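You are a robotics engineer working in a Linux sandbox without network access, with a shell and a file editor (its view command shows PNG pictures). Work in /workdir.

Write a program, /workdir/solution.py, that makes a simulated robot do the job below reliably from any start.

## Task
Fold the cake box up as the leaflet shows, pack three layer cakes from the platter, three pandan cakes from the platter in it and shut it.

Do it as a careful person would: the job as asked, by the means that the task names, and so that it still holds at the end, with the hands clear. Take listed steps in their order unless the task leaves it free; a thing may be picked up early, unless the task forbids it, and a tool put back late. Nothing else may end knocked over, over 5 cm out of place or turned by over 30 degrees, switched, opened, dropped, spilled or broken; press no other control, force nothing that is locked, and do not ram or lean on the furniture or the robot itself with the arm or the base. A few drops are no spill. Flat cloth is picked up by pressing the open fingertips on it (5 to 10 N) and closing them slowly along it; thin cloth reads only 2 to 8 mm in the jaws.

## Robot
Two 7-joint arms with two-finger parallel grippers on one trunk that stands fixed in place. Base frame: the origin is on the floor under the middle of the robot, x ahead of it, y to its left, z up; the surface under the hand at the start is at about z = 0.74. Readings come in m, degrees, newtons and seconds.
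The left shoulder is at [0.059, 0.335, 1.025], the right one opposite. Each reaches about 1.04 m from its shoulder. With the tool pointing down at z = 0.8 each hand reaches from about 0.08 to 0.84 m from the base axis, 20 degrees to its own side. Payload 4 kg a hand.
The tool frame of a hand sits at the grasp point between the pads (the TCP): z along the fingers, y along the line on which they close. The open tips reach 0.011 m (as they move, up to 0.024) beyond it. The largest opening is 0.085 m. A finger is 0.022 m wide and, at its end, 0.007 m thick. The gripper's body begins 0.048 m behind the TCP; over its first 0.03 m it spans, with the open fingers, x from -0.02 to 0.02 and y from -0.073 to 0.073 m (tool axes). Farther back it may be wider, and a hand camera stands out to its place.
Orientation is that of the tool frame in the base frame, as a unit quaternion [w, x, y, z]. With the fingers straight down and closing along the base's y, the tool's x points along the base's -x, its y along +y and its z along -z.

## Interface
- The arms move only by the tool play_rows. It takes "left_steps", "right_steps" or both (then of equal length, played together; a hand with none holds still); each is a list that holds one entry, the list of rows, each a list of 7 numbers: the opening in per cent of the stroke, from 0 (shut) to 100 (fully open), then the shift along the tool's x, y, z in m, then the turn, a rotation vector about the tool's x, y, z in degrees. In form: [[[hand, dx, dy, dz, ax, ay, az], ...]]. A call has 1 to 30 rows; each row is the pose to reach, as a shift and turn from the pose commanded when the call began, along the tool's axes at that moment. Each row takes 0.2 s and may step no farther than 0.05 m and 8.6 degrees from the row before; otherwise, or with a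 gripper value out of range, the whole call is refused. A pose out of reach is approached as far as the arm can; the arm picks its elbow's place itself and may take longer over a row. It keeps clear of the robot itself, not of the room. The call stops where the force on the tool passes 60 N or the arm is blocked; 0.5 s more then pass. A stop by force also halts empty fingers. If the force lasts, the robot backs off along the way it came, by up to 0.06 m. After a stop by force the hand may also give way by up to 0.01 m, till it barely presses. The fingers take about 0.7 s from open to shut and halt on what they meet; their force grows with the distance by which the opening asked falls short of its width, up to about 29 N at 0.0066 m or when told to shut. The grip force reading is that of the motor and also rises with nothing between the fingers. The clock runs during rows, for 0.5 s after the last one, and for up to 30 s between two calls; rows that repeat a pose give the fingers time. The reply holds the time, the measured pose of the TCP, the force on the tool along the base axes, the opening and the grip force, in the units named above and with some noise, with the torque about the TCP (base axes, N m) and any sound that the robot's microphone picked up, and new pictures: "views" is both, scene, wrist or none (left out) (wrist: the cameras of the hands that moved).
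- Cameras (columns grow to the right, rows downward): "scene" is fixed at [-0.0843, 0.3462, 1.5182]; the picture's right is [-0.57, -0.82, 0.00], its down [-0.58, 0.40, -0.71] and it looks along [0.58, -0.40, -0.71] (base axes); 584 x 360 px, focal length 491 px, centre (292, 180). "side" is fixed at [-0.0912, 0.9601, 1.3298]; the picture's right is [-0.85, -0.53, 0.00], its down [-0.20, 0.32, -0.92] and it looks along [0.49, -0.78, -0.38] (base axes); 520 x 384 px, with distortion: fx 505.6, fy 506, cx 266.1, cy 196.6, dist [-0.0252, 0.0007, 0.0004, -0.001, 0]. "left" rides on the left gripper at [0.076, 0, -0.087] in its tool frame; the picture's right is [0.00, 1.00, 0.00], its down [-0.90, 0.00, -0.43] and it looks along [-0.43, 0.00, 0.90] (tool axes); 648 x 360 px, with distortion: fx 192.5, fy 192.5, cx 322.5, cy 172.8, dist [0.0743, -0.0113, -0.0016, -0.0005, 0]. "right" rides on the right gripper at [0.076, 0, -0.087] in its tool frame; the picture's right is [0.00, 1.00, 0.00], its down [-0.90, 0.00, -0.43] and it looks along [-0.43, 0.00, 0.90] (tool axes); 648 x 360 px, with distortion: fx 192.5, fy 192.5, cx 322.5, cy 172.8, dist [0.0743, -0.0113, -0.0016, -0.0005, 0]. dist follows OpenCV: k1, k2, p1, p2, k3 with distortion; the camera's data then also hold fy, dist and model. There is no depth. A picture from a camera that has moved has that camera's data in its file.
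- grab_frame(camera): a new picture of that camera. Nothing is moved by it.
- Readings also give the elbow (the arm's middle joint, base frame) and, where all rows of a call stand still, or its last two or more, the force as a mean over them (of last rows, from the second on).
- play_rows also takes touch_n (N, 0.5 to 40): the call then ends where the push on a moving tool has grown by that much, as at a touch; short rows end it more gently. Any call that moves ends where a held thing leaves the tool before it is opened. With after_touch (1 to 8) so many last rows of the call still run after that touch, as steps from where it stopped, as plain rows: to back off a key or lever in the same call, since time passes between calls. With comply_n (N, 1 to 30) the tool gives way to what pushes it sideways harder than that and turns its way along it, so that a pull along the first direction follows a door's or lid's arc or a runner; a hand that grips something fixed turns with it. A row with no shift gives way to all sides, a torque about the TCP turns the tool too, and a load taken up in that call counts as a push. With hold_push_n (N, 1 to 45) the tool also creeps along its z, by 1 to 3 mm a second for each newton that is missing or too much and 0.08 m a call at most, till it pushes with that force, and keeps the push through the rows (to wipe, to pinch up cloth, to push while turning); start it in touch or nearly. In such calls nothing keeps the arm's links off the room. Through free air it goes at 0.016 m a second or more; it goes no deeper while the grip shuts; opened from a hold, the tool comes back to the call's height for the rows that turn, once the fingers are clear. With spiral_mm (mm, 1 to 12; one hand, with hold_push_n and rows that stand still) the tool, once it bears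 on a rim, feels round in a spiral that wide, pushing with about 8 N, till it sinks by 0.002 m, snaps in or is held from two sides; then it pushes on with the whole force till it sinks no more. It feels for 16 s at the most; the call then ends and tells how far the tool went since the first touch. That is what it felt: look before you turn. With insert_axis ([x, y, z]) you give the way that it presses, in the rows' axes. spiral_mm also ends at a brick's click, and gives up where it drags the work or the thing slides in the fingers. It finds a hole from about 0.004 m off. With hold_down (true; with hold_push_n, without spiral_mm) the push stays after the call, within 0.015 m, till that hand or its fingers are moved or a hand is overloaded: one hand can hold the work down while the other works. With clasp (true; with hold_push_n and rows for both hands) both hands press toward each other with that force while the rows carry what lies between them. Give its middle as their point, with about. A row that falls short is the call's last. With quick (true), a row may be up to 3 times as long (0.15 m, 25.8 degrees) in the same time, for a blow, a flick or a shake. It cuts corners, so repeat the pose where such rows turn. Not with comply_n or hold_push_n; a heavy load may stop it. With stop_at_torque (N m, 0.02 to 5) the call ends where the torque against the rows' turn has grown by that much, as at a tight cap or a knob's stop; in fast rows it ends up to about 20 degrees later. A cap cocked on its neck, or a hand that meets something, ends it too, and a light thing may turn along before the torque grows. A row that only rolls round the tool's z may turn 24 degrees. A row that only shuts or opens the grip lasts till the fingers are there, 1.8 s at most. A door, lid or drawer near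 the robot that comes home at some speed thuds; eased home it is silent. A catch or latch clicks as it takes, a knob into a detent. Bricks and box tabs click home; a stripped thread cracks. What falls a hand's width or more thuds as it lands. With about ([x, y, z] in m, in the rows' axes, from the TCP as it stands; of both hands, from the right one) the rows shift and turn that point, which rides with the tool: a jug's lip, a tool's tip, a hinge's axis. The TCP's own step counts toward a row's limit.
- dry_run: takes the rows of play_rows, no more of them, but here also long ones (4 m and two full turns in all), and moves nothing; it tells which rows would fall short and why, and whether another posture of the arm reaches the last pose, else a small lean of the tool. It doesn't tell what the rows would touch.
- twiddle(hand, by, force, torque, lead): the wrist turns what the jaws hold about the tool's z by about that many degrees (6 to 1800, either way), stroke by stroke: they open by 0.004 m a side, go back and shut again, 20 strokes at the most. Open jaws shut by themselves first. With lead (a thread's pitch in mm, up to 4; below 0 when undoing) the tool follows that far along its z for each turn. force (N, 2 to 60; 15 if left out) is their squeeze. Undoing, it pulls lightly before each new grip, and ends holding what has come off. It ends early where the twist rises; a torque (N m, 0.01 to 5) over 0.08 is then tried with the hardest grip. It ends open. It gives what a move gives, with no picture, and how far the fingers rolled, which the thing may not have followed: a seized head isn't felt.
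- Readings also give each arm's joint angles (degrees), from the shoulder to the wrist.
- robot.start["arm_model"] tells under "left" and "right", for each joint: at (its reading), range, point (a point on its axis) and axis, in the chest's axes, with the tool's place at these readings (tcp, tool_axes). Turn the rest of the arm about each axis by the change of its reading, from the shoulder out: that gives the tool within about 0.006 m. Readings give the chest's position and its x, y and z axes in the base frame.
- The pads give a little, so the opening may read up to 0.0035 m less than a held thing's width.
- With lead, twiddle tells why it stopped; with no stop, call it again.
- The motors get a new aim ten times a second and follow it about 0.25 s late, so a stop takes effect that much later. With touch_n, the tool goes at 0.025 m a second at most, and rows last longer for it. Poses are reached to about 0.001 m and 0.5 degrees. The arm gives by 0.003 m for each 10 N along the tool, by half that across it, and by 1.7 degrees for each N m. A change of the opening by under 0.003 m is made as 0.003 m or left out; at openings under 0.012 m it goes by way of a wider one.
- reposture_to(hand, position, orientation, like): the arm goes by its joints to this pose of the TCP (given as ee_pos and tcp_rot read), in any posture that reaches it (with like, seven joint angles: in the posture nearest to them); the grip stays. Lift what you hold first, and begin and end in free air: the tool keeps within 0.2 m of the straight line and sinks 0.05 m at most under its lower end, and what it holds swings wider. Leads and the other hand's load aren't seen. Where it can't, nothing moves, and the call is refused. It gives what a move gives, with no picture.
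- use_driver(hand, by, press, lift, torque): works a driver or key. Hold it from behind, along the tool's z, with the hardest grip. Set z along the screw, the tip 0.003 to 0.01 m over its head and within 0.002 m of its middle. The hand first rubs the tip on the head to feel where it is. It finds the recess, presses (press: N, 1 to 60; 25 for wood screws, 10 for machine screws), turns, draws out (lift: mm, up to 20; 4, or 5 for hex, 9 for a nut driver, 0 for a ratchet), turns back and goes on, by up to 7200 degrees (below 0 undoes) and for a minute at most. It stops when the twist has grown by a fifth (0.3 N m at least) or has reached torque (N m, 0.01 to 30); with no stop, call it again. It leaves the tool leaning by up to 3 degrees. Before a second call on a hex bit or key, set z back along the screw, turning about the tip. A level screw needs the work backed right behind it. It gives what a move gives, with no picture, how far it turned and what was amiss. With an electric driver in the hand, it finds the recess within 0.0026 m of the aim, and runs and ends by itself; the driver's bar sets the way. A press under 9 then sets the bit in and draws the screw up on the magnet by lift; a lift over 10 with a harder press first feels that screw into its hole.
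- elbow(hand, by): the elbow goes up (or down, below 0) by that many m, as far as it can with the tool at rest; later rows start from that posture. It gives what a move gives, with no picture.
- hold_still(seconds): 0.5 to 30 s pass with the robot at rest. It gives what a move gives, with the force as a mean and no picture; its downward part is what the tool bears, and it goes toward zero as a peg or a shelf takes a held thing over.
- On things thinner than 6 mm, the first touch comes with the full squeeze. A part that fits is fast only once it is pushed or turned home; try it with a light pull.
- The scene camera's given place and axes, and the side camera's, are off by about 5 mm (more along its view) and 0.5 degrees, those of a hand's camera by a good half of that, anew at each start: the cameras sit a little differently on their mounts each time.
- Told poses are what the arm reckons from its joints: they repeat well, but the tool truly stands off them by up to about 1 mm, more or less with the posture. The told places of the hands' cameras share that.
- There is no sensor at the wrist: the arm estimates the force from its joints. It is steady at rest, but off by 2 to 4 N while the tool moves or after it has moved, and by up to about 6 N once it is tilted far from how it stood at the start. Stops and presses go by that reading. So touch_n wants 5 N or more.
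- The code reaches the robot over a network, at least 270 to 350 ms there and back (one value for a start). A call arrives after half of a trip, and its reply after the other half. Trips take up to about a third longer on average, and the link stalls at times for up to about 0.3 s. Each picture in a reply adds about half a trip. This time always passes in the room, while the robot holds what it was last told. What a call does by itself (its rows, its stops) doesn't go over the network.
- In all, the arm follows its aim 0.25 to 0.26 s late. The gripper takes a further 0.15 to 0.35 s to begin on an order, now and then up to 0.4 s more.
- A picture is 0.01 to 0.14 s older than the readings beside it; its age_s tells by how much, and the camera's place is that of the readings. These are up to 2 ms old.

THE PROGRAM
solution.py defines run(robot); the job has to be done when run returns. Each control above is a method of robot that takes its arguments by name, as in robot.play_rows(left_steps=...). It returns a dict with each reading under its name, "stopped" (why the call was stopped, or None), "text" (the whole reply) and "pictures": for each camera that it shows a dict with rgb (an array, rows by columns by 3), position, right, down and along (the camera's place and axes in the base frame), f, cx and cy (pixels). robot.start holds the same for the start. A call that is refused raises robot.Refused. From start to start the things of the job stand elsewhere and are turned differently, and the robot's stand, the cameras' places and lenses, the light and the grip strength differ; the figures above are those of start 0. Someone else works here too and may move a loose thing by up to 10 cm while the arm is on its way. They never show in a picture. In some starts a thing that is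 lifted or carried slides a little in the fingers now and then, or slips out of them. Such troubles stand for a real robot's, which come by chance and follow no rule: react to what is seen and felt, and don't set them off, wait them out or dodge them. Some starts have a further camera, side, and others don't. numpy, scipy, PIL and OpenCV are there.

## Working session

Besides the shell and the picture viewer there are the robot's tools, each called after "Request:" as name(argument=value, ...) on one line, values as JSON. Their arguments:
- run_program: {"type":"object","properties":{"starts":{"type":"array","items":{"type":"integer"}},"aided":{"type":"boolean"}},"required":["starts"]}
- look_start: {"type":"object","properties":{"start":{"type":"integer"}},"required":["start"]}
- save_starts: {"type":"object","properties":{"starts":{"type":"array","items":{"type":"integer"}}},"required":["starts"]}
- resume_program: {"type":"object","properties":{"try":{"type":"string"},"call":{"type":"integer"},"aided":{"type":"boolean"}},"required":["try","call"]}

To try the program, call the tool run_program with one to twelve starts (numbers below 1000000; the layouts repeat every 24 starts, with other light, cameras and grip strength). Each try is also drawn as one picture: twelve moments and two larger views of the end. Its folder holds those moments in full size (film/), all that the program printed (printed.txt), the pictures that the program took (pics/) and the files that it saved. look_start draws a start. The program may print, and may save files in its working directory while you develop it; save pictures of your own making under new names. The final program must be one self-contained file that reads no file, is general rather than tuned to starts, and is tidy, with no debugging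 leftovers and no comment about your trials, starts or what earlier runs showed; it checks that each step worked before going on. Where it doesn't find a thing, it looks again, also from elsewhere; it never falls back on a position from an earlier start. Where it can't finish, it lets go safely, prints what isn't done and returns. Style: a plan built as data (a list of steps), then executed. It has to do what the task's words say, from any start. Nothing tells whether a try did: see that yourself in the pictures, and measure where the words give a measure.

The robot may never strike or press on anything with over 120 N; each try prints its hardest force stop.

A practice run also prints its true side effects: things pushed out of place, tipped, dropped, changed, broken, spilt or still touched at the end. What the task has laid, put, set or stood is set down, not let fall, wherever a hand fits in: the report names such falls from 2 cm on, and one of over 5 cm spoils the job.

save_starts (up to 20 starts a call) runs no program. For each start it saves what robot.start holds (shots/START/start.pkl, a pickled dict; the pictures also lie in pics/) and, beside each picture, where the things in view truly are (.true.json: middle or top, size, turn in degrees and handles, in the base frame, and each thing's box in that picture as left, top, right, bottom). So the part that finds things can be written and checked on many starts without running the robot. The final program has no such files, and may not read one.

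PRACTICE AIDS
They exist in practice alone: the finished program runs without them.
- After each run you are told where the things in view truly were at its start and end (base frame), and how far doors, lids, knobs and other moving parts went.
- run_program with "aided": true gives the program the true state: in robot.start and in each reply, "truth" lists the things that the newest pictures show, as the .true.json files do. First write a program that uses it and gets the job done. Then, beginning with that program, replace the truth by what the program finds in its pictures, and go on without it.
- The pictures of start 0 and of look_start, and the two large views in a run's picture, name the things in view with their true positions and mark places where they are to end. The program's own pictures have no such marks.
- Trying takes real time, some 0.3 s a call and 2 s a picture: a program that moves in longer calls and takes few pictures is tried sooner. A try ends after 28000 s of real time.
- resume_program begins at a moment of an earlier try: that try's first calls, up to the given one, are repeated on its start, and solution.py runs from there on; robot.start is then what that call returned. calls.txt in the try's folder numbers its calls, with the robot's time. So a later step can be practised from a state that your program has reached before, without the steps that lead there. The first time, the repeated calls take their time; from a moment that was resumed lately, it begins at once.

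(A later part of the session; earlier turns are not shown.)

Request:
run_program(starts=[48,49,50,51,52,53,54,55,56,57,58,59])

```text
start 48: the program ran to its end; ended at 968 s after 485 calls; force stops 0; side effects: none; picture: runs/078_start48/film.png
truly, at the start (base frame, m): cake box middle [0.507, -0.184, 0.741], turned -159.0 degrees; layer cake middle [0.502, 0.212, 0.755], turned -82.0 degrees; cake box inside top [0.507, -0.185, 0.743], turned -159.0 degrees; layer cake middle [0.363, 0.197, 0.755], turned -80.0 degrees; layer cake middle [0.433, 0.204, 0.755], turned -89.0 degrees; pandan cake middle [0.37, 0.127, 0.755], turned -84.0 degrees; pandan cake middle [0.51, 0.142, 0.755], turned 16.0 degrees; pandan cake middle [0.44, 0.135, 0.755], turned -34.0 degrees; green napkin middle [0.688, 0.391, 0.755], its own corners [[0.659, 0.37, 0.741], [0.633, 0.4, 0.77], [0.626, 0.451, 0.743], [0.784, 0.317, 0.741]], 29% lying open; cake box back wall middle [0.544, -0.278, 0.741], turned to -0.0 degrees (shut 90.0, open 0.0); cake box right side middle [0.399, -0.226, 0.741], turned to 0.0 degrees (shut 90.0, open 0.0); cake box front wall middle [0.47, -0.089, 0.741], turned to -0.0 degrees (shut 90.0, open 0.0); cake box left side middle [0.615, -0.142, 0.741], turned to 0.0 degrees (shut 90.0, open 0.0); cake box right back ear middle [0.435, -0.32, 0.741], turned to 0.0 degrees (shut 90.0, open 0.0); cake box wall top middle [0.46, -0.064, 0.741], turned to -0.0 degrees (shut 90.0, open 0.0); cake box left back ear middle [0.651, -0.236, 0.741], turned to 0.0 degrees (shut 90.0, open 0.0)
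truly, at the end (base frame, m): cake box middle [0.435, -0.002, 0.741], turned 179.0 degrees; layer cake middle [0.485, -0.006, 0.754], turned 179.0 degrees; cake box inside top [0.435, -0.003, 0.743], turned 179.0 degrees; layer cake middle [0.433, -0.005, 0.754], turned 179.0 degrees; layer cake middle [0.383, -0.004, 0.754], turned 179.0 degrees; pandan cake middle [0.465, -0.048, 0.754], turned -19.0 degrees; pandan cake middle [0.403, -0.048, 0.754], turned -55.0 degrees; pandan cake middle [0.435, 0.035, 0.754], turned 32.0 degrees; cake box wall top middle [0.437, 0.072, 0.791], turned to 86.7 degrees (shut 90.0, open 0.0); cake box front wall middle [0.437, 0.075, 0.766], turned to 89.4 degrees (shut 90.0, open 0.0); cake box inner wall middle [0.437, 0.068, 0.767], turned to 92.4 degrees (shut 90.0, open 0.0); cake box right front ear middle [0.374, 0.073, 0.766], turned to 89.6 degrees (shut 90.0, open 0.0); cake box lid flap middle [0.436, 0.063, 0.764], turned to 84.7 degrees (shut 90.0, open 0.0); platter middle [0.436, 0.171, 0.746], turned -84.0 degrees; cake box back wall middle [0.434, -0.079, 0.766], turned to 87.6 degrees (shut 90.0, open 0.0); cake box left front ear middle [0.499, 0.071, 0.766], turned to 89.6 degrees (shut 90.0, open 0.0)
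truly, parts that move: cake box back wall turns from 90 (shut) to 0 (open) degrees: -0 at the start, -0.1 to 90.5 on the way, 87.6 at the end; cake box right side turns from 90 (shut) to 0 (open) degrees: 0 at the start, 0 to 160.1 on the way, 89.8 at the end; cake box front wall turns from 90 (shut) to 0 (open) degrees: -0 at the start, -0 to 90.6 on the way, 89.4 at the end; cake box left side turns from 90 (shut) to 0 (open) degrees: 0 at the start, 0 to 159.8 on the way, 89.8 at the end; cake box right back ear turns from 90 (shut) to 0 (open) degrees: 0 at the start, -73.7 to 168.8 on the way, 89.4 at the end; cake box wall top turns from 90 (shut) to 0 (open) degrees: -0 at the start, -0 to 95 on the way, 86.7 at the end; cake box left back ear turns from 90 (shut) to 0 (open) degrees: 0 at the start, -71 to 168.7 on the way, 89.4 at the end; cake box right front ear turns from 90 (shut) to 0 (open) degrees: -0 at the start, -73.7 to 169.5 on the way, 89.6 at the end

start 49: the program ran to its end; ended at 1000 s after 469 calls; force stops 0; side effects: none; picture: runs/078_start49/film.png
truly, at the start (base frame, m): cake box middle [0.479, -0.254, 0.741], turned -178.0 degrees; layer cake middle [0.533, -0.017, 0.755], turned 88.0 degrees; cake box inside top [0.479, -0.256, 0.743], turned -178.0 degrees; layer cake middle [0.603, -0.014, 0.755], turned 97.0 degrees; layer cake middle [0.463, -0.021, 0.755], turned 95.0 degrees; pandan cake middle [0.599, 0.056, 0.755], turned 93.0 degrees; pandan cake middle [0.46, 0.049, 0.755], turned -167.0 degrees; pandan cake middle [0.529, 0.053, 0.755], turned 143.0 degrees; platter middle [0.531, 0.017, 0.746], turned 93.0 degrees; cake box front wall middle [0.475, -0.153, 0.741], turned to -0.0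 degrees (shut 90.0, open 0.0); cake box left side middle [0.595, -0.249, 0.741], turned to 0.0 degrees (shut 90.0, open 0.0); cake box back wall middle [0.483, -0.355, 0.741], turned to -0.0 degrees (shut 90.0, open 0.0); cake box wall top middle [0.474, -0.125, 0.741], turned to -0.0 degrees (shut 90.0, open 0.0); cake box right side middle [0.363, -0.259, 0.741], turned to 0.0 degrees (shut 90.0, open 0.0); cake box left front ear middle [0.591, -0.147, 0.741], turned to -0.0 degrees (shut 90.0, open 0.0); cake box inner wall middle [0.472, -0.097, 0.741], turned to -0.0 degrees (shut 90.0, open 0.0)
truly, at the end (base frame, m): cake box middle [0.433, -0.155, 0.741], turned 179.0 degrees; layer cake middle [0.488, -0.159, 0.754], turned -1.0 degrees; cake box inside top [0.433, -0.156, 0.743], turned 179.0 degrees; layer cake middle [0.437, -0.158, 0.754], turned -1.0 degrees; layer cake middle [0.385, -0.158, 0.754], turned -1.0 degrees; pandan cake middle [0.464, -0.199, 0.754], turned -139.0 degrees; pandan cake middle [0.402, -0.198, 0.754], turned 170.0 degrees; pandan cake middle [0.434, -0.114, 0.754], turned 107.0 degrees; cake box wall top middle [0.434, -0.081, 0.791], turned to 86.9 degrees (shut 90.0, open 0.0); cake box front wall middle [0.434, -0.078, 0.766], turned to 89.4 degrees (shut 90.0, open 0.0); cake box inner wall middle [0.434, -0.085, 0.767], turned to 92.2 degrees (shut 90.0, open 0.0); cake box right front ear middle [0.371, -0.08, 0.766], turned to 89.6 degrees (shut 90.0, open 0.0); cake box lid flap middle [0.434, -0.089, 0.764], turned to 84.7 degrees (shut 90.0, open 0.0); cake box back wall middle [0.432, -0.232, 0.766], turned to 87.6 degrees (shut 90.0, open 0.0); cake box left front ear middle [0.496, -0.082, 0.766], turned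 to 89.6 degrees (shut 90.0, open 0.0); cake box left back ear middle [0.496, -0.229, 0.766], turned to 89.4 degrees (shut 90.0, open 0.0)
truly, parts that move: cake box front wall turns from 90 (shut) to 0 (open) degrees: -0 at the start, -0 to 91 on the way, 89.4 at the end; cake box left side turns from 90 (shut) to 0 (open) degrees: 0 at the start, 0 to 160.5 on the way, 89.8 at the end; cake box back wall turns from 90 (shut) to 0 (open) degrees: -0 at the start, -0.1 to 90.5 on the way, 87.6 at the end; cake box wall top turns from 90 (shut) to 0 (open) degrees: -0 at the start, -0 to 95 on the way, 86.9 at the end; cake box right side turns from 90 (shut) to 0 (open) degrees: 0 at the start, 0 to 160.5 on the way, 89.8 at the end; cake box left front ear turns from 90 (shut) to 0 (open) degrees: -0 at the start, -75.2 to 168.3 on the way, 89.6 at the end; cake box inner wall turns from 90 (shut) to 0 (open) degrees: -0 at the start, -0.1 to 154.4 on the way, 92.2 at the end; cake box right front ear turns from 90 (shut) to 0 (open) degrees: -0 at the start, -75.8 to 169.1 on the way, 89.6 at the end

start 50: the program ran to its end; ended at 955 s after 481 calls; force stops 0; side effects: none; picture: runs/078_start50/film.png
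truly, at the start (base frame, m): cake box middle [0.491, -0.181, 0.741], turned 171.0 degrees; layer cake middle [0.461, 0.109, 0.755], turned 89.0 degrees; cake box inside top [0.491, -0.182, 0.743], turned 171.0 degrees; layer cake middle [0.53, 0.115, 0.755], turned 98.0 degrees; layer cake middle [0.391, 0.104, 0.755], turned 96.0 degrees; pandan cake middle [0.525, 0.184, 0.755], turned 94.0 degrees; pandan cake middle [0.455, 0.179, 0.755], turned 144.0 degrees; pandan cake middle [0.385, 0.174, 0.755], turned -166.0 degrees; cake box front wall middle [0.508, -0.081, 0.741], turned to -0.0 degrees (shut 90.0, open 0.0); cake box wall top middle [0.512, -0.053, 0.741], turned to -0.0 degrees (shut 90.0, open 0.0); cake box left side middle [0.606, -0.199, 0.741], turned to 0.0 degrees (shut 90.0, open 0.0); cake box left front ear middle [0.622, -0.098, 0.741], turned to -0.0 degrees (shut 90.0, open 0.0); cake box inner wall middle [0.516, -0.026, 0.741], turned to -0.0 degrees (shut 90.0, open 0.0); platter middle [0.458, 0.143, 0.746], turned 94.0 degrees; cake box back wall middle [0.475, -0.281, 0.741], turned to -0.0 degrees (shut 90.0, open 0.0); cake box right side middle [0.377, -0.162, 0.741], turned to 0.0 degrees (shut 90.0, open 0.0)
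truly, at the end (base frame, m): cake box middle [0.435, -0.023, 0.741], turned 178.0 degrees; layer cake middle [0.486, -0.028, 0.754], turned -2.0 degrees; cake box inside top [0.435, -0.025, 0.743], turned 178.0 degrees; layer cake middle [0.434, -0.026, 0.754], turned -2.0 degrees; layer cake middle [0.383, -0.024, 0.754], turned -2.0 degrees; pandan cake middle [0.464, -0.069, 0.754], turned -138.0 degrees; pandan cake middle [0.402, -0.067, 0.754], turned 173.0 degrees; pandan cake middle [0.435, 0.017, 0.754], turned 108.0 degrees; cake box wall top middle [0.437, 0.05, 0.791], turned to 86.1 degrees (shut 90.0, open 0.0); cake box front wall middle [0.437, 0.053, 0.766], turned to 89.4 degrees (shut 90.0, open 0.0); cake box inner wall middle [0.437, 0.046, 0.767], turned to 93.0 degrees (shut 90.0, open 0.0); cake box right front ear middle [0.374, 0.052, 0.766], turned to 89.6 degrees (shut 90.0, open 0.0); cake box lid flap middle [0.437, 0.042, 0.764], turned to 84.8 degrees (shut 90.0, open 0.0); cake box back wall middle [0.433, -0.101, 0.766], turned to 87.6 degrees (shut 90.0, open 0.0); cake box left front ear middle [0.499, 0.048, 0.766], turned to 89.6 degrees (shut 90.0, open 0.0); platter middle [0.458, 0.143, 0.746], turned 94.0 degrees
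truly, parts that move: cake box front wall turns from 90 (shut) to 0 (open) degrees: -0 at the start, -0 to 90.6 on the way, 89.4 at the end; cake box wall top turns from 90 (shut) to 0 (open) degrees: -0 at the start, -0 to 95 on the way, 86.1 at the end; cake box left side turns from 90 (shut) to 0 (open) degrees: 0 at the start, 0 to 160.5 on the way, 89.8 at the end; cake box left front ear turns from 90 (shut) to 0 (open) degrees: -0 at the start, -76.5 to 168 on the way, 89.6 at the end; cake box inner wall turns from 90 (shut) to 0 (open) degrees: -0 at the start, -0 to 154.4 on the way, 93 at the end; cake box back wall turns from 90 (shut) to 0 (open) degrees: -0 at the start, -0.1 to 90.5 on the way, 87.6 at the end; cake box right side turns from 90 (shut) to 0 (open) degrees: 0 at the start, 0 to 160.4 on the way, 89.8 at the end; cake box right back ear turns from 90 (shut) to 0 (open) degrees: 0 at the start, -76.3 to 168.8 on the way, 89.4 at the end

start 51: the program ran to its end; ended at 974 s after 480 calls; force stops 0; side effects: none; picture: runs/078_start51/film.png
truly, at the start (base frame, m): cake box middle [0.48, -0.103, 0.741], turned -162.0 degrees; layer cake middle [0.37, 0.205, 0.755], turned -21.0 degrees; cake box inside top [0.48, -0.104, 0.743], turned -162.0 degrees; layer cake middle [0.399, 0.269, 0.755], turned -30.0 degrees; layer cake middle [0.429, 0.332, 0.755], turned -23.0 degrees; pandan cake middle [0.492, 0.303, 0.755], turned 75.0 degrees; pandan cake middle [0.463, 0.239, 0.755], turned 25.0 degrees; pandan cake middle [0.433, 0.176, 0.755], turned -25.0 degrees; cake box front wall middle [0.448, -0.007, 0.741], turned to -0.0 degrees (shut 90.0, open 0.0); cake box right side middle [0.369, -0.139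, 0.741], turned to 0.0 degrees (shut 90.0, open 0.0); cake box wall top middle [0.439, 0.02, 0.741], turned to -0.0 degrees (shut 90.0, open 0.0); cake box back wall middle [0.511, -0.199, 0.741], turned to -0.0 degrees (shut 90.0, open 0.0); cake box right front ear middle [0.337, -0.042, 0.741], turned to -0.0 degrees (shut 90.0, open 0.0); cake box inner wall middle [0.43, 0.046, 0.741], turned to -0.0 degrees (shut 90.0, open 0.0); cake box left side middle [0.59, -0.066, 0.741], turned to 0.0 degrees (shut 90.0, open 0.0); cake box right back ear middle [0.401, -0.235, 0.741], turned to 0.0 degrees (shut 90.0, open 0.0)
truly, at the end (base frame, m): cake box middle [0.434, 0.012, 0.741], turned 178.0 degrees; layer cake middle [0.489, 0.007, 0.754], turned 178.0 degrees; cake box inside top [0.434, 0.01, 0.743], turned 178.0 degrees; layer cake middle [0.436, 0.009, 0.754], turned 178.0 degrees; layer cake middle [0.385, 0.012, 0.754], turned 178.0 degrees; pandan cake middle [0.464, -0.036, 0.754], turned -13.0 degrees; pandan cake middle [0.403, -0.034, 0.754], turned 24.0 degrees; pandan cake middle [0.436, 0.049, 0.754], turned 73.0 degrees; cake box wall top middle [0.436, 0.085, 0.791], turned to 87.1 degrees (shut 90.0, open 0.0); cake box front wall middle [0.436, 0.089, 0.766], turned to 89.4 degrees (shut 90.0, open 0.0); cake box inner wall middle [0.436, 0.081, 0.767], turned to 92.0 degrees (shut 90.0, open 0.0); cake box right front ear middle [0.374, 0.087, 0.766], turned to 89.6 degrees (shut 90.0, open 0.0); cake box lid flap middle [0.436, 0.077, 0.765], turned to 85.2 degrees (shut 90.0, open 0.0); cake box left front ear middle [0.498, 0.084, 0.766], turned to 89.6 degrees (shut 90.0, open 0.0); cake box back wall middle [0.432, -0.066, 0.766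], turned to 87.6 degrees (shut 90.0, open 0.0); cake box lid middle [0.434, 0.005, 0.788], turned to 94.5 degrees (shut 90.0, open 0.0)
truly, parts that move: cake box front wall turns from 90 (shut) to 0 (open) degrees: -0 at the start, -0 to 90.6 on the way, 89.4 at the end; cake box right side turns from 90 (shut) to 0 (open) degrees: 0 at the start, 0 to 160.4 on the way, 89.8 at the end; cake box wall top turns from 90 (shut) to 0 (open) degrees: -0 at the start, -0 to 95 on the way, 87.1 at the end; cake box back wall turns from 90 (shut) to 0 (open) degrees: -0 at the start, -0.1 to 90.5 on the way, 87.6 at the end; cake box right front ear turns from 90 (shut) to 0 (open) degrees: -0 at the start, -75.1 to 168.7 on the way, 89.6 at the end; cake box inner wall turns from 90 (shut) to 0 (open) degrees: -0 at the start, -0 to 154.2 on the way, 92 at the end; cake box left side turns from 90 (shut) to 0 (open) degrees: 0 at the start, 0 to 155.3 on the way, 89.8 at the end; cake box right back ear turns from 90 (shut) to 0 (open) degrees: 0 at the start, -75.1 to 169 on the way, 89.4 at the end

start 52: the program ran to its end; ended at 1001 s after 494 calls; force stops 0; side effects: none; picture: runs/078_start52/film.png
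truly, at the start (base frame, m): cake box middle [0.507, -0.235, 0.741], turned 159.0 degrees; layer cake middle [0.403, 0.145, 0.755], turned 117.0 degrees; cake box inside top [0.506, -0.237, 0.743], turned 159.0 degrees; layer cake middle [0.53, 0.204, 0.755], turned 119.0 degrees; layer cake middle [0.466, 0.175, 0.755], turned 110.0 degrees; pandan cake middle [0.501, 0.267, 0.755], turned 115.0 degrees; pandan cake middle [0.437, 0.238, 0.755], turned 165.0 degrees; pandan cake middle [0.373, 0.209, 0.755], turned -145.0 degrees; green napkin middle [0.688, 0.39, 0.755], its own corners [[0.659, 0.369, 0.741], [0.634, 0.4, 0.77], [0.626, 0.451, 0.743], [0.784, 0.316, 0.741]], 29% lying open; platter middle [0.452, 0.205, 0.746], turned 115.0 degrees; cake box right front ear middle [0.434, -0.099, 0.741], turned to -0.0 degrees (shut 90.0, open 0.0); cake box right side middle [0.398, -0.194, 0.741], turned to 0.0 degrees (shut 90.0, open 0.0); cake box front wall middle [0.543, -0.14, 0.741], turned to -0.0 degrees (shut 90.0, open 0.0); cake box wall top middle [0.552, -0.114, 0.741], turned to -0.0 degrees (shut 90.0, open 0.0); cake box inner wall middle [0.562, -0.089, 0.741], turned to -0.0 degrees (shut 90.0, open 0.0); cake box right back ear middle [0.363, -0.289, 0.741], turned to 0.0 degrees (shut 90.0, open 0.0)
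truly, at the end (base frame, m): cake box middle [0.438, 0.004, 0.741], turned 180.0 degrees; layer cake middle [0.492, 0.002, 0.754], turned -1.0 degrees; cake box inside top [0.438, 0.003, 0.743], turned 180.0 degrees; layer cake middle [0.441, 0.003, 0.754], turned 0.0 degrees; layer cake middle [0.389, 0.003, 0.754], turned -1.0 degrees; pandan cake middle [0.469, -0.04, 0.754], turned -131.0 degrees; pandan cake middle [0.407, -0.038, 0.754], turned 179.0 degrees; pandan cake middle [0.439, 0.048, 0.754], turned 115.0 degrees; cake box wall top middle [0.439, 0.078, 0.791], turned to 86.8 degrees (shut 90.0, open 0.0); cake box front wall middle [0.439, 0.081, 0.766], turned to 89.4 degrees (shut 90.0, open 0.0); cake box inner wall middle [0.439, 0.074, 0.767], turned to 92.4 degrees (shut 90.0, open 0.0); cake box right front ear middle [0.376, 0.078, 0.766], turned to 89.6 degrees (shut 90.0, open 0.0); cake box lid flap middle [0.439, 0.069, 0.764], turned to 84.7 degrees (shut 90.0, open 0.0); cake box left front ear middle [0.501, 0.077, 0.766], turned to 89.6 degrees (shut 90.0, open 0.0); cake box back wall middle [0.438, -0.073, 0.766], turned to 87.6 degrees (shut 90.0, open 0.0); cake box left back ear middle [0.502, -0.07, 0.766], turned to 89.4 degrees (shut 90.0, open 0.0)
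truly, parts that move: cake box right front ear turns from 90 (shut) to 0 (open) degrees: -0 at the start, -75.9 to 168.1 on the way, 89.6 at the end; cake box right side turns from 90 (shut) to 0 (open) degrees: 0 at the start, 0 to 160.5 on the way, 89.8 at the end; cake box front wall turns from 90 (shut) to 0 (open) degrees: -0 at the start, -0 to 90.6 on the way, 89.4 at the end; cake box wall top turns from 90 (shut) to 0 (open) degrees: -0 at the start, -0 to 95 on the way, 86.8 at the end; cake box inner wall turns from 90 (shut) to 0 (open) degrees: -0 at the start, -0 to 154.4 on the way, 92.4 at the end; cake box right back ear turns from 90 (shut) to 0 (open) degrees: 0 at the start, -75.8 to 169.2 on the way, 89.4 at the end; cake box back wall turns from 90 (shut) to 0 (open) degrees: -0 at the start, -0.1 to 90.5 on the way, 87.6 at the end; cake box lid turns from 90 (shut) to 0 (open) degrees: 0 at the start, -0.4 to 95 on the way, 95 at the end

start 53: the program ran to its end; ended at 1041 s after 509 calls; force stops 0; side effects: none; picture: runs/078_start53/film.png
truly, at the start (base frame, m): cake box middle [0.444, -0.119, 0.741], turned -146.0 degrees; layer cake middle [0.424, 0.242, 0.755], turned -171.0 degrees; cake box inside top [0.445, -0.121, 0.743], turned -146.0 degrees; layer cake middle [0.408, 0.31, 0.755], turned -162.0 degrees; layer cake middle [0.441, 0.174, 0.755], turned -164.0 degrees; pandan cake middle [0.356, 0.226, 0.755], turned -116.0 degrees; pandan cake middle [0.373, 0.158, 0.755], turned -66.0 degrees; pandan cake middle [0.34, 0.294, 0.755], turned -166.0 degrees; cake box front wall middle [0.387, -0.036, 0.741], turned to -0.0 degrees (shut 90.0, open 0.0); cake box left front ear middle [0.482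, 0.031, 0.741], turned to -0.0 degrees (shut 90.0, open 0.0); cake box left side middle [0.54, -0.054, 0.741], turned to 0.0 degrees (shut 90.0, open 0.0); cake box wall top middle [0.371, -0.013, 0.741], turned to -0.0 degrees (shut 90.0, open 0.0); cake box inner wall middle [0.356, 0.01, 0.741], turned to -0.0 degrees (shut 90.0, open 0.0); cake box back wall middle [0.502, -0.203, 0.741], turned to -0.0 degrees (shut 90.0, open 0.0); cake box left back ear middle [0.597, -0.137, 0.741], turned to 0.0 degrees (shut 90.0, open 0.0); cake box right front ear middle [0.291, -0.1, 0.741], turned to -0.0 degrees (shut 90.0, open 0.0)
truly, at the end (base frame, m): cake box middle [0.435, 0.004, 0.741], turned 179.0 degrees; layer cake middle [0.488, -0.001, 0.754], turned 179.0 degrees; cake box inside top [0.435, 0.002, 0.743], turned 179.0 degrees; layer cake middle [0.434, 0.001, 0.754], turned 179.0 degrees; layer cake middle [0.383, 0.002, 0.754], turned 179.0 degrees; pandan cake middle [0.464, -0.042, 0.754], turned -52.0 degrees; pandan cake middle [0.402, -0.041, 0.754], turned -102.0 degrees; pandan cake middle [0.434, 0.041, 0.754], turned -171.0 degrees; cake box wall top middle [0.436, 0.078, 0.791], turned to 87.5 degrees (shut 90.0, open 0.0); cake box front wall middle [0.436, 0.081, 0.766], turned to 89.4 degrees (shut 90.0, open 0.0); cake box inner wall middle [0.436, 0.074, 0.767], turned to 91.7 degrees (shut 90.0, open 0.0); cake box lid flap middle [0.436, 0.069, 0.764], turned to 84.9 degrees (shut 90.0, open 0.0); cake box back wall middle [0.434, -0.074, 0.766], turned to 87.6 degrees (shut 90.0, open 0.0); cake box left front ear middle [0.498, 0.077, 0.766], turned to 89.6 degrees (shut 90.0, open 0.0); cake box lid middle [0.435, -0.003, 0.787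], turned to 94.8 degrees (shut 90.0, open 0.0); cake box left back ear middle [0.498, -0.07, 0.766], turned to 89.4 degrees (shut 90.0, open 0.0)
truly, parts that move: cake box front wall turns from 90 (shut) to 0 (open) degrees: -0 at the start, -0 to 91.2 on the way, 89.4 at the end; cake box left front ear turns from 90 (shut) to 0 (open) degrees: -0 at the start, -62.2 to 167.9 on the way, 89.6 at the end; cake box left side turns from 90 (shut) to 0 (open) degrees: 0 at the start, 0 to 157.1 on the way, 89.8 at the end; cake box wall top turns from 90 (shut) to 0 (open) degrees: -0 at the start, -0 to 95 on the way, 87.5 at the end; cake box inner wall turns from 90 (shut) to 0 (open) degrees: -0 at the start, -0 to 154.4 on the way, 91.7 at the end; cake box back wall turns from 90 (shut) to 0 (open) degrees: -0 at the start, -0.1 to 90.5 on the way, 87.6 at the end; cake box left back ear turns from 90 (shut) to 0 (open) degrees: 0 at the start, -62.1 to 168 on the way, 89.4 at the end; cake box right front ear turns from 90 (shut) to 0 (open) degrees: -0 at the start, -73.5 to 169 on the way, 89.6 at the end

start 54: the program ran to its end; ended at 979 s after 483 calls; force stops 0; side effects: none; picture: runs/078_start54/film.png
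truly, at the start (base frame, m): cake box middle [0.389, -0.072, 0.741], turned 174.0 degrees; layer cake middle [0.428, 0.22, 0.755], turned 53.0 degrees; cake box inside top [0.389, -0.074, 0.743], turned 174.0 degrees; layer cake middle [0.487, 0.182, 0.755], turned 62.0 degrees; layer cake middle [0.369, 0.257, 0.755], turned 60.0 degrees; pandan cake middle [0.406, 0.316, 0.755], turned 158.0 degrees; pandan cake middle [0.524, 0.241, 0.755], turned 58.0 degrees; pandan cake middle [0.465, 0.279, 0.755], turned 108.0 degrees; cake box front wall middle [0.399, 0.029, 0.741], turned to -0.0 degrees (shut 90.0, open 0.0); cake box right side middle [0.273, -0.06, 0.741], turned to -0.0 degrees (shut 90.0, open 0.0); cake box wall top middle [0.402, 0.057, 0.741], turned to -0.0 degrees (shut 90.0, open 0.0); platter middle [0.446, 0.248, 0.746], turned 58.0 degrees; cake box right front ear middle [0.284, 0.042, 0.741], turned to -0.0 degrees (shut 90.0, open 0.0); green napkin middle [0.688, 0.44, 0.755], its own corners [[0.659, 0.419, 0.741], [0.634, 0.45, 0.77], [0.626, 0.501, 0.743], [0.784, 0.366, 0.741]], 29% lying open; cake box back wall middle [0.379, -0.173, 0.741], turned to -0.0 degrees (shut 90.0, open 0.0); cake box inner wall middle [0.405, 0.084, 0.741], turned to -0.0 degrees (shut 90.0, open 0.0)
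truly, at the end (base frame, m): cake box middle [0.435, 0.006, 0.741], turned 179.0 degrees; layer cake middle [0.49, 0.002, 0.754], turned -1.0 degrees; cake box inside top [0.435, 0.005, 0.743], turned 179.0 degrees; layer cake middle [0.438, 0.002, 0.754], turned -1.0 degrees; layer cake middle [0.385, 0.003, 0.754], turned -1.0 degrees; pandan cake middle [0.464, -0.037, 0.754], turned 58.0 degrees; pandan cake middle [0.404, -0.036, 0.754], turned 109.0 degrees; pandan cake middle [0.436, 0.048, 0.754], turned 157.0 degrees; cake box wall top middle [0.436, 0.08, 0.791], turned to 86.7 degrees (shut 90.0, open 0.0); cake box front wall middle [0.436, 0.083, 0.766], turned to 89.4 degrees (shut 90.0, open 0.0); cake box inner wall middle [0.436, 0.076, 0.767], turned to 92.5 degrees (shut 90.0, open 0.0); cake box right front ear middle [0.374, 0.081, 0.766], turned to 89.6 degrees (shut 90.0, open 0.0); cake box lid flap middle [0.436, 0.072, 0.764], turned to 84.6 degrees (shut 90.0, open 0.0); cake box left front ear middle [0.498, 0.079, 0.766], turned to 89.6 degrees (shut 90.0, open 0.0); cake box back wall middle [0.434, -0.071, 0.766], turned to 87.6 degrees (shut 90.0, open 0.0); cake box lid middle [0.435, -0.001, 0.787], turned to 95.0 degrees (shut 90.0, open 0.0)
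truly, parts that move: cake box front wall turns from 90 (shut) to 0 (open) degrees: -0 at the start, -0 to 91.1 on the way, 89.4 at the end; cake box right side turns from 90 (shut) to 0 (open) degrees: -0 at the start, -0 to 160.3 on the way, 89.8 at the end; cake box wall top turns from 90 (shut) to 0 (open) degrees: -0 at the start, -0 to 95 on the way, 86.7 at the end; cake box right front ear turns from 90 (shut) to 0 (open) degrees: -0 at the start, -74.9 to 169.1 on the way, 89.6 at the end; cake box back wall turns from 90 (shut) to 0 (open) degrees: -0 at the start, -0.1 to 90.5 on the way, 87.6 at the end; cake box inner wall turns from 90 (shut) to 0 (open) degrees: -0 at the start, -0 to 154.4 on the way, 92.5 at the end; cake box left back ear turns from 90 (shut) to 0 (open) degrees: 0 at the start, -66.3 to 168.5 on the way, 89.4 at the end; cake box left lid wing turns from 90 (shut) to 0 (open) degrees: 0 at the start, 0 to 172 on the way, 92.6 at the end

start 55: the program ran to its end; ended at 983 s after 486 calls; force stops 0; side effects: none; picture: runs/078_start55/film.png
truly, at the start (base frame, m): cake box middle [0.569, -0.185, 0.741], turned -163.0 degrees; layer cake middle [0.614, 0.108, 0.755], turned 111.0 degrees; cake box inside top [0.57, -0.187, 0.743], turned -163.0 degrees; layer cake middle [0.48, 0.068, 0.755], turned 109.0 degrees; layer cake middle [0.547, 0.088, 0.755], turned 102.0 degrees; pandan cake middle [0.594, 0.175, 0.755], turned 107.0 degrees; pandan cake middle [0.527, 0.155, 0.755], turned 157.0 degrees; pandan cake middle [0.46, 0.135, 0.755], turned -153.0 degrees; cake box right side middle [0.458, -0.219, 0.741], turned to 0.0 degrees (shut 90.0, open 0.0); cake box right back ear middle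 [0.487, -0.315, 0.741], turned to 0.0 degrees (shut 90.0, open 0.0); cake box back wall middle [0.598, -0.282, 0.741], turned to -0.0 degrees (shut 90.0, open 0.0); cake box right front ear middle [0.428, -0.121, 0.741], turned to -0.0 degrees (shut 90.0, open 0.0); cake box front wall middle [0.54, -0.088, 0.741], turned to -0.0 degrees (shut 90.0, open 0.0); cake box wall top middle [0.532, -0.062, 0.741], turned to -0.0 degrees (shut 90.0, open 0.0); cake box inner wall middle [0.524, -0.035, 0.741], turned to 0.0 degrees (shut 90.0, open 0.0); cake box right lid wing middle [0.525, -0.408, 0.741], turned to 0.0 degrees (shut 90.0, open 0.0)
truly, at the end (base frame, m): cake box middle [0.439, -0.069, 0.741], turned 180.0 degrees; layer cake middle [0.492, -0.073, 0.754], turned 0.0 degrees; cake box inside top [0.439, -0.071, 0.743], turned 180.0 degrees; layer cake middle [0.442, -0.073, 0.754], turned 0.0 degrees; layer cake middle [0.388, -0.073, 0.754], turned 0.0 degrees; pandan cake middle [0.47, -0.113, 0.754], turned -139.0 degrees; pandan cake middle [0.408, -0.113, 0.754], turned 170.0 degrees; pandan cake middle [0.439, -0.029, 0.754], turned 107.0 degrees; cake box wall top middle [0.439, 0.004, 0.791], turned to 86.7 degrees (shut 90.0, open 0.0); cake box front wall middle [0.439, 0.007, 0.766], turned to 89.4 degrees (shut 90.0, open 0.0); cake box inner wall middle [0.439, 0.0, 0.767], turned to 92.4 degrees (shut 90.0, open 0.0); cake box right front ear middle [0.376, 0.004, 0.766], turned to 89.6 degrees (shut 90.0, open 0.0); cake box lid flap middle [0.439, -0.004, 0.764], turned to 84.7 degrees (shut 90.0, open 0.0); cake box back wall middle [0.438, -0.147, 0.766], turned to 87.6 degrees (shut 90.0, open 0.0); cake box left front ear middle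 [0.501, 0.004, 0.766], turned to 89.6 degrees (shut 90.0, open 0.0); cake box left back ear middle [0.503, -0.143, 0.766], turned to 89.4 degrees (shut 90.0, open 0.0)
truly, parts that move: cake box right side turns from 90 (shut) to 0 (open) degrees: 0 at the start, -0.1 to 160.3 on the way, 89.8 at the end; cake box right back ear turns from 90 (shut) to 0 (open) degrees: 0 at the start, -74.6 to 169.2 on the way, 89.4 at the end; cake box back wall turns from 90 (shut) to 0 (open) degrees: -0 at the start, -0.1 to 90.5 on the way, 87.6 at the end; cake box right front ear turns from 90 (shut) to 0 (open) degrees: -0 at the start, -74.7 to 168 on the way, 89.6 at the end; cake box front wall turns from 90 (shut) to 0 (open) degrees: -0 at the start, -0 to 90.9 on the way, 89.4 at the end; cake box wall top turns from 90 (shut) to 0 (open) degrees: -0 at the start, -0 to 95 on the way, 86.7 at the end; cake box inner wall turns from 90 (shut) to 0 (open) degrees: 0 at the start, 0 to 154.4 on the way, 92.4 at the end; cake box right lid wing turns from 90 (shut) to 0 (open) degrees: 0 at the start, 0 to 172 on the way, 92 at the end

start 56: the program ran to its end; ended at 941 s after 471 calls; force stops 0; side effects: none; picture: runs/078_start56/film.png
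truly, at the start (base frame, m): cake box middle [0.445, -0.152, 0.741], turned 172.0 degrees; layer cake middle [0.334, 0.21, 0.755], turned -76.0 degrees; cake box inside top [0.445, -0.154, 0.743], turned 172.0 degrees; layer cake middle [0.403, 0.222, 0.755], turned -85.0 degrees; layer cake middle [0.472, 0.234, 0.755], turned -78.0 degrees; pandan cake middle [0.415, 0.153, 0.755], turned -30.0 degrees; pandan cake middle [0.484, 0.165, 0.755], turned 20.0 degrees; pandan cake middle [0.346, 0.141, 0.755], turned -80.0 degrees; platter middle [0.409, 0.188, 0.746], turned -80.0 degrees; green napkin middle [0.638, 0.391, 0.755], its own corners [[0.609, 0.37, 0.741], [0.583, 0.4, 0.77], [0.576, 0.451, 0.743], [0.734, 0.317, 0.741]], 29% lying open; cake box front wall middle [0.458, -0.052, 0.741], turned to -0.0 degrees (shut 90.0, open 0.0); cake box wall top middle [0.462, -0.024, 0.741], turned to -0.0 degrees (shut 90.0, open 0.0); cake box right side middle [0.33, -0.137, 0.741], turned to 0.0 degrees (shut 90.0, open 0.0); cake box left side middle [0.56, -0.168, 0.741], turned to 0.0 degrees (shut 90.0, open 0.0); cake box inner wall middle [0.466, 0.003, 0.741], turned to -0.0 degrees (shut 90.0, open 0.0); cake box back wall middle [0.432, -0.253, 0.741], turned to -0.0 degrees (shut 90.0, open 0.0)
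truly, at the end (base frame, m): cake box middle [0.433, 0.009, 0.741], turned 180.0 degrees; layer cake middle [0.489, 0.005, 0.754], turned 180.0 degrees; cake box inside top [0.433, 0.008, 0.743], turned 180.0 degrees; layer cake middle [0.437, 0.006, 0.754], turned 180.0 degrees; layer cake middle [0.384, 0.007, 0.754], turned 180.0 degrees; pandan cake middle [0.464, -0.034, 0.754], turned -1.0 degrees; pandan cake middle [0.403, -0.032, 0.754], turned -51.0 degrees; pandan cake middle [0.434, 0.05, 0.754], turned 36.0 degrees; cake box wall top middle [0.434, 0.083, 0.791], turned to 87.1 degrees (shut 90.0, open 0.0); cake box front wall middle [0.434, 0.086, 0.766], turned to 89.4 degrees (shut 90.0, open 0.0); cake box inner wall middle [0.434, 0.079, 0.767], turned to 92.1 degrees (shut 90.0, open 0.0); cake box right front ear middle [0.371, 0.083, 0.766], turned to 89.6 degrees (shut 90.0, open 0.0); cake box lid flap middle [0.434, 0.074, 0.765], turned to 85.1 degrees (shut 90.0, open 0.0); platter middle [0.409, 0.188, 0.746], turned -80.0 degrees; cake box left front ear middle [0.496, 0.082, 0.766], turned to 89.6 degrees (shut 90.0, open 0.0); cake box back wall middle [0.433, -0.068, 0.766], turned to 87.6 degrees (shut 90.0, open 0.0)
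truly, parts that move: cake box front wall turns from 90 (shut) to 0 (open) degrees: -0 at the start, -0 to 90.8 on the way, 89.4 at the end; cake box wall top turns from 90 (shut) to 0 (open) degrees: -0 at the start, -0 to 95 on the way, 87.1 at the end; cake box right side turns from 90 (shut) to 0 (open) degrees: 0 at the start, 0 to 160.7 on the way, 89.8 at the end; cake box left side turns from 90 (shut) to 0 (open) degrees: 0 at the start, 0 to 153.2 on the way, 89.8 at the end; cake box inner wall turns from 90 (shut) to 0 (open) degrees: -0 at the start, -0 to 154.4 on the way, 92.1 at the end; cake box back wall turns from 90 (shut) to 0 (open) degrees: -0 at the start, -0.1 to 90.5 on the way, 87.6 at the end; cake box left back ear turns from 90 (shut) to 0 (open) degrees: 0 at the start, -48.5 to 168.7 on the way, 89.4 at the end; cake box right back ear turns from 90 (shut) to 0 (open) degrees: 0 at the start, -76.8 to 168.8 on the way, 89.4 at the end

start 57: the program ran to its end; ended at 960 s after 485 calls; force stops 0; side effects: none; picture: runs/078_start57/film.png
truly, at the start (base frame, m): cake box middle [0.522, -0.209, 0.741], turned -164.0 degrees; layer cake middle [0.467, 0.177, 0.755], turned -111.0 degrees; cake box inside top [0.522, -0.211, 0.743], turned -164.0 degrees; layer cake middle [0.531, 0.148, 0.755], turned -120.0 degrees; layer cake middle [0.595, 0.119, 0.755], turned -113.0 degrees; pandan cake middle [0.566, 0.055, 0.755], turned -15.0 degrees; pandan cake middle [0.502, 0.084, 0.755], turned -65.0 degrees; pandan cake middle [0.438, 0.113, 0.755], turned -115.0 degrees; cake box right side middle [0.41, -0.241, 0.741], turned to 0.0 degrees (shut 90.0, open 0.0); cake box back wall middle [0.55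, -0.306, 0.741], turned to -0.0 degrees (shut 90.0, open 0.0); cake box right back ear middle [0.438, -0.338, 0.741], turned to 0.0 degrees (shut 90.0, open 0.0); cake box front wall middle [0.494, -0.112, 0.741], turned to -0.0 degrees (shut 90.0, open 0.0); cake box right front ear middle [0.382, -0.142, 0.741], turned to -0.0 degrees (shut 90.0, open 0.0); cake box wall top middle [0.486, -0.085, 0.741], turned to -0.0 degrees (shut 90.0, open 0.0); cake box left side middle [0.634, -0.177, 0.741], turned to 0.0 degrees (shut 90.0, open 0.0); cake box left back ear middle [0.661, -0.274, 0.741], turned to 0.0 degrees (shut 90.0, open 0.0)
truly, at the end (base frame, m): cake box middle [0.435, -0.062, 0.741], turned 179.0 degrees; layer cake middle [0.485, -0.065, 0.754], turned 178.0 degrees; cake box inside top [0.435, -0.063, 0.743], turned 179.0 degrees; layer cake middle [0.434, -0.064, 0.754], turned 179.0 degrees; layer cake middle [0.382, -0.062, 0.754], turned 179.0 degrees; pandan cake middle [0.465, -0.107, 0.754], turned -39.0 degrees; pandan cake middle [0.403, -0.107, 0.754], turned -100.0 degrees; pandan cake middle [0.436, -0.023, 0.754], turned -1.0 degrees; cake box wall top middle [0.437, 0.012, 0.791], turned to 87.0 degrees (shut 90.0, open 0.0); cake box front wall middle [0.437, 0.015, 0.766], turned to 89.4 degrees (shut 90.0, open 0.0); cake box inner wall middle [0.437, 0.008, 0.767], turned to 92.2 degrees (shut 90.0, open 0.0); cake box right front ear middle [0.375, 0.013, 0.766], turned to 89.6 degrees (shut 90.0, open 0.0); cake box lid flap middle [0.437, 0.003, 0.764], turned to 84.7 degrees (shut 90.0, open 0.0); cake box back wall middle [0.433, -0.139, 0.766], turned to 87.6 degrees (shut 90.0, open 0.0); cake box left front ear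 middle [0.499, 0.01, 0.766], turned to 89.6 degrees (shut 90.0, open 0.0); cake box left back ear middle [0.497, -0.137, 0.766], turned to 89.4 degrees (shut 90.0, open 0.0)
truly, parts that move: cake box right side turns from 90 (shut) to 0 (open) degrees: 0 at the start, 0 to 160.6 on the way, 89.8 at the end; cake box back wall turns from 90 (shut) to 0 (open) degrees: -0 at the start, -0.1 to 90.5 on the way, 87.6 at the end; cake box right back ear turns from 90 (shut) to 0 (open) degrees: 0 at the start, -76.8 to 168.4 on the way, 89.4 at the end; cake box front wall turns from 90 (shut) to 0 (open) degrees: -0 at the start, -0 to 90.6 on the way, 89.4 at the end; cake box right front ear turns from 90 (shut) to 0 (open) degrees: -0 at the start, -76.8 to 168.2 on the way, 89.6 at the end; cake box wall top turns from 90 (shut) to 0 (open) degrees: -0 at the start, -0 to 95 on the way, 87 at the end; cake box left side turns from 90 (shut) to 0 (open) degrees: 0 at the start, 0 to 160.2 on the way, 89.8 at the end; cake box left back ear turns from 90 (shut) to 0 (open) degrees: 0 at the start, -76.1 to 169 on the way, 89.4 at the end

start 58: the program ran to its end; ended at 973 s after 485 calls; force stops 0; side effects: none; picture: runs/078_start58/film.png
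truly, at the start (base frame, m): cake box middle [0.448, -0.206, 0.741], turned -179.0 degrees; layer cake middle [0.494, 0.108, 0.755], turned -168.0 degrees; cake box inside top [0.448, -0.208, 0.743], turned -179.0 degrees; layer cake middle [0.483, 0.177, 0.755], turned -175.0 degrees; layer cake middle [0.471, 0.246, 0.755], turned -166.0 degrees; pandan cake middle [0.413, 0.166, 0.755], turned -120.0 degrees; pandan cake middle [0.402, 0.235, 0.755], turned -170.0 degrees; pandan cake middle [0.425, 0.097, 0.755], turned -70.0 degrees; cake box left side middle [0.564, -0.203, 0.741], turned to 0.0 degrees (shut 90.0, open 0.0); cake box left front ear middle [0.562, -0.101, 0.741], turned to -0.0 degrees (shut 90.0, open 0.0); cake box front wall middle [0.446, -0.105, 0.741], turned to -0.0 degrees (shut 90.0, open 0.0); cake box wall top middle [0.445, -0.077, 0.741], turned to -0.0 degrees (shut 90.0, open 0.0); cake box inner wall middle [0.444, -0.049, 0.741], turned to -0.0 degrees (shut 90.0, open 0.0); platter middle [0.449, 0.172, 0.746], turned -170.0 degrees; cake box left back ear middle [0.566, -0.304, 0.741], turned to 0.0 degrees (shut 90.0, open 0.0); cake box back wall middle [0.451, -0.307, 0.741], turned to -0.0 degrees (shut 90.0, open 0.0)
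truly, at the end (base frame, m): cake box middle [0.436, -0.042, 0.741], turned 179.0 degrees; layer cake middle [0.488, -0.045, 0.754], turned 179.0 degrees; cake box inside top [0.436, -0.043, 0.743], turned 179.0 degrees; layer cake middle [0.438, -0.044, 0.754], turned 179.0 degrees; layer cake middle [0.384, -0.044, 0.754], turned 179.0 degrees; pandan cake middle [0.466, -0.087, 0.754], turned -41.0 degrees; pandan cake middle [0.404, -0.087, 0.754], turned -106.0 degrees; pandan cake middle [0.436, -0.004, 0.754], turned -170.0 degrees; cake box wall top middle [0.437, 0.032, 0.791], turned to 87.3 degrees (shut 90.0, open 0.0); cake box front wall middle [0.437, 0.035, 0.766], turned to 89.4 degrees (shut 90.0, open 0.0); cake box inner wall middle [0.437, 0.028, 0.767], turned to 91.8 degrees (shut 90.0, open 0.0); cake box right front ear middle [0.375, 0.032, 0.766], turned to 89.6 degrees (shut 90.0, open 0.0); cake box lid flap middle [0.437, 0.023, 0.764], turned to 84.7 degrees (shut 90.0, open 0.0); cake box left front ear middle [0.499, 0.031, 0.766], turned to 89.6 degrees (shut 90.0, open 0.0); cake box back wall middle [0.435, -0.119, 0.766], turned to 87.6 degrees (shut 90.0, open 0.0); cake box lid middle [0.436, -0.049, 0.787], turned to 95.0 degrees (shut 90.0, open 0.0)
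truly, parts that move: cake box left side turns from 90 (shut) to 0 (open) degrees: 0 at the start, 0 to 159.9 on the way, 89.8 at the end; cake box left front ear turns from 90 (shut) to 0 (open) degrees: -0 at the start, -72.7 to 167.5 on the way, 89.6 at the end; cake box front wall turns from 90 (shut) to 0 (open) degrees: -0 at the start, -0 to 90.6 on the way, 89.4 at the end; cake box wall top turns from 90 (shut) to 0 (open) degrees: -0 at the start, -0 to 95 on the way, 87.3 at the end; cake box inner wall turns from 90 (shut) to 0 (open) degrees: -0 at the start, -0 to 154.4 on the way, 91.8 at the end; cake box left back ear turns from 90 (shut) to 0 (open) degrees: 0 at the start, -72.7 to 172 on the way, 89.4 at the end; cake box back wall turns from 90 (shut) to 0 (open) degrees: -0 at the start, -0.1 to 90.5 on the way, 87.6 at the end; cake box right side turns from 90 (shut) to 0 (open) degrees: 0 at the start, 0 to 160.4 on the way, 89.8 at the end
pack layer cake 1: stopped in row 1 (left hand): the force on the tool changed by as much as was asked; the commanded pose now lies on the row's line, as far along as the tool got

start 59: the program ran to its end; ended at 988 s after 485 calls; force stops 0; side effects: none; picture: runs/078_start59/film.png
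truly, at the start (base frame, m): cake box middle [0.47, -0.277, 0.741], turned -154.0 degrees; layer cake middle [0.628, 0.063, 0.755], turned 114.0 degrees; cake box inside top [0.47, -0.278, 0.743], turned -154.0 degrees; layer cake middle [0.497, 0.015, 0.755], turned 112.0 degrees; layer cake middle [0.563, 0.039, 0.755], turned 105.0 degrees; pandan cake middle [0.539, 0.105, 0.755], turned 160.0 degrees; pandan cake middle [0.604, 0.129, 0.755], turned 110.0 degrees; pandan cake middle [0.473, 0.08, 0.755], turned -150.0 degrees; cake box left back ear middle [0.618, -0.316, 0.741], turned to 0.0 degrees (shut 90.0, open 0.0); cake box left side middle [0.574, -0.226, 0.741], turned to 0.0 degrees (shut 90.0, open 0.0); cake box back wall middle [0.514, -0.368, 0.741], turned to -0.0 degrees (shut 90.0, open 0.0); cake box left lid wing middle [0.653, -0.41, 0.741], turned to 0.0 degrees (shut 90.0, open 0.0); cake box lid middle [0.556, -0.454, 0.741], turned to 0.0 degrees (shut 90.0, open 0.0); cake box left front ear middle [0.529, -0.134, 0.741], turned to -0.0 degrees (shut 90.0, open 0.0); cake box front wall middle [0.425, -0.186, 0.741], turned to -0.0 degrees (shut 90.0, open 0.0); cake box right back ear middle [0.41, -0.418, 0.741], turned to 0.0 degrees (shut 90.0, open 0.0)
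truly, at the end (base frame, m): cake box middle [0.434, -0.122, 0.741], turned 179.0 degrees; layer cake middle [0.488, -0.126, 0.754], turned -1.0 degrees; cake box inside top [0.434, -0.124, 0.743], turned 179.0 degrees; layer cake middle [0.436, -0.125, 0.754], turned -1.0 degrees; layer cake middle [0.385, -0.124, 0.754], turned -1.0 degrees; pandan cake middle [0.465, -0.167, 0.754], turned -136.0 degrees; pandan cake middle [0.402, -0.166, 0.754], turned 174.0 degrees; pandan cake middle [0.436, -0.082, 0.754], turned 124.0 degrees; cake box wall top middle [0.435, -0.048, 0.791], turned to 87.3 degrees (shut 90.0, open 0.0); cake box front wall middle [0.435, -0.045, 0.766], turned to 89.4 degrees (shut 90.0, open 0.0); cake box inner wall middle [0.435, -0.052, 0.767], turned to 91.8 degrees (shut 90.0, open 0.0); cake box right front ear middle [0.373, -0.047, 0.766], turned to 89.6 degrees (shut 90.0, open 0.0); cake box lid flap middle [0.435, -0.057, 0.764], turned to 84.7 degrees (shut 90.0, open 0.0); cake box back wall middle [0.433, -0.2, 0.766], turned to 87.6 degrees (shut 90.0, open 0.0); cake box left front ear middle [0.498, -0.05, 0.766], turned to 89.6 degrees (shut 90.0, open 0.0); cake box left back ear middle [0.497, -0.197, 0.766], turned to 89.4 degrees (shut 90.0, open 0.0)
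truly, parts that move: cake box left back ear turns from 90 (shut) to 0 (open) degrees: 0 at the start, -70.4 to 168.9 on the way, 89.4 at the end; cake box left side turns from 90 (shut) to 0 (open) degrees: 0 at the start, 0 to 159.7 on the way, 89.8 at the end; cake box back wall turns from 90 (shut) to 0 (open) degrees: -0 at the start, -0.1 to 90.5 on the way, 87.6 at the end; cake box left lid wing turns from 90 (shut) to 0 (open) degrees: 0 at the start, 0 to 172 on the way, 92.5 at the end; cake box lid turns from 90 (shut) to 0 (open) degrees: 0 at the start, -0.4 to 95 on the way, 95 at the end; cake box left front ear turns from 90 (shut) to 0 (open) degrees: -0 at the start, -70.4 to 167.7 on the way, 89.6 at the end; cake box front wall turns from 90 (shut) to 0 (open) degrees: -0 at the start, -0 to 90.5 on the way, 89.4 at the end; cake box right back ear turns from 90 (shut) to 0 (open) degrees: 0 at the start, -73.8 to 168.9 on the way, 89.4 at the end
```

```bash
cd /workdir; md5sum solution.py runs/078_start48/solution.py; ls runs/078_start48 runs/078_start48/film; ls runs/078_start48/pics | tail -4; for s in $(seq 48 59); do echo "$s: $(cut -c1-110 runs/078_start$s/printed.txt | tr '\n' '|')"; done; python3 - <<'E'
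import cv2,glob,numpy as np
ims=[]
for s in range(48,60):
    f=sorted(glob.glob(f'/workdir/runs/078_start{s}/pics/*_left.png'))[-1]
    im=cv2.imread(f)[0:300,100:560].copy(); cv2.putText(im,str(s),(5,25),0,0.8,(0,255,255),2); ims.append(im)
cv2.imwrite('/workdir/v/o.png',np.vstack([np.hstack(ims[i:i+4]) for i in range(0,12,4)]))
E
```

```text
ae32d8e73b53dc8c3e94ce049566ee1f  solution.py
ae32d8e73b53dc8c3e94ce049566ee1f  runs/078_start48/solution.py
runs/078_start48:
calls.txt
film
film.png
pics
printed.txt
solution.py

runs/078_start48/film:
00_0s.png
01_52s.png
02_78s.png
03_114s.png
04_164s.png
05_239s.png
06_305s.png
07_430s.png
08_595s.png
09_778s.png
10_868s.png
11_968s.png
537_left.json
537_left.png
538_right.json
538_right.png
48: 
49: 
50: 
51: 
52: 
53: 
54: 
55: 
56: 
57: 
58: pack layer cake 1: stopped in row 1 (left hand): the force on the tool changed by as much as was asked; the co|
59: 
```

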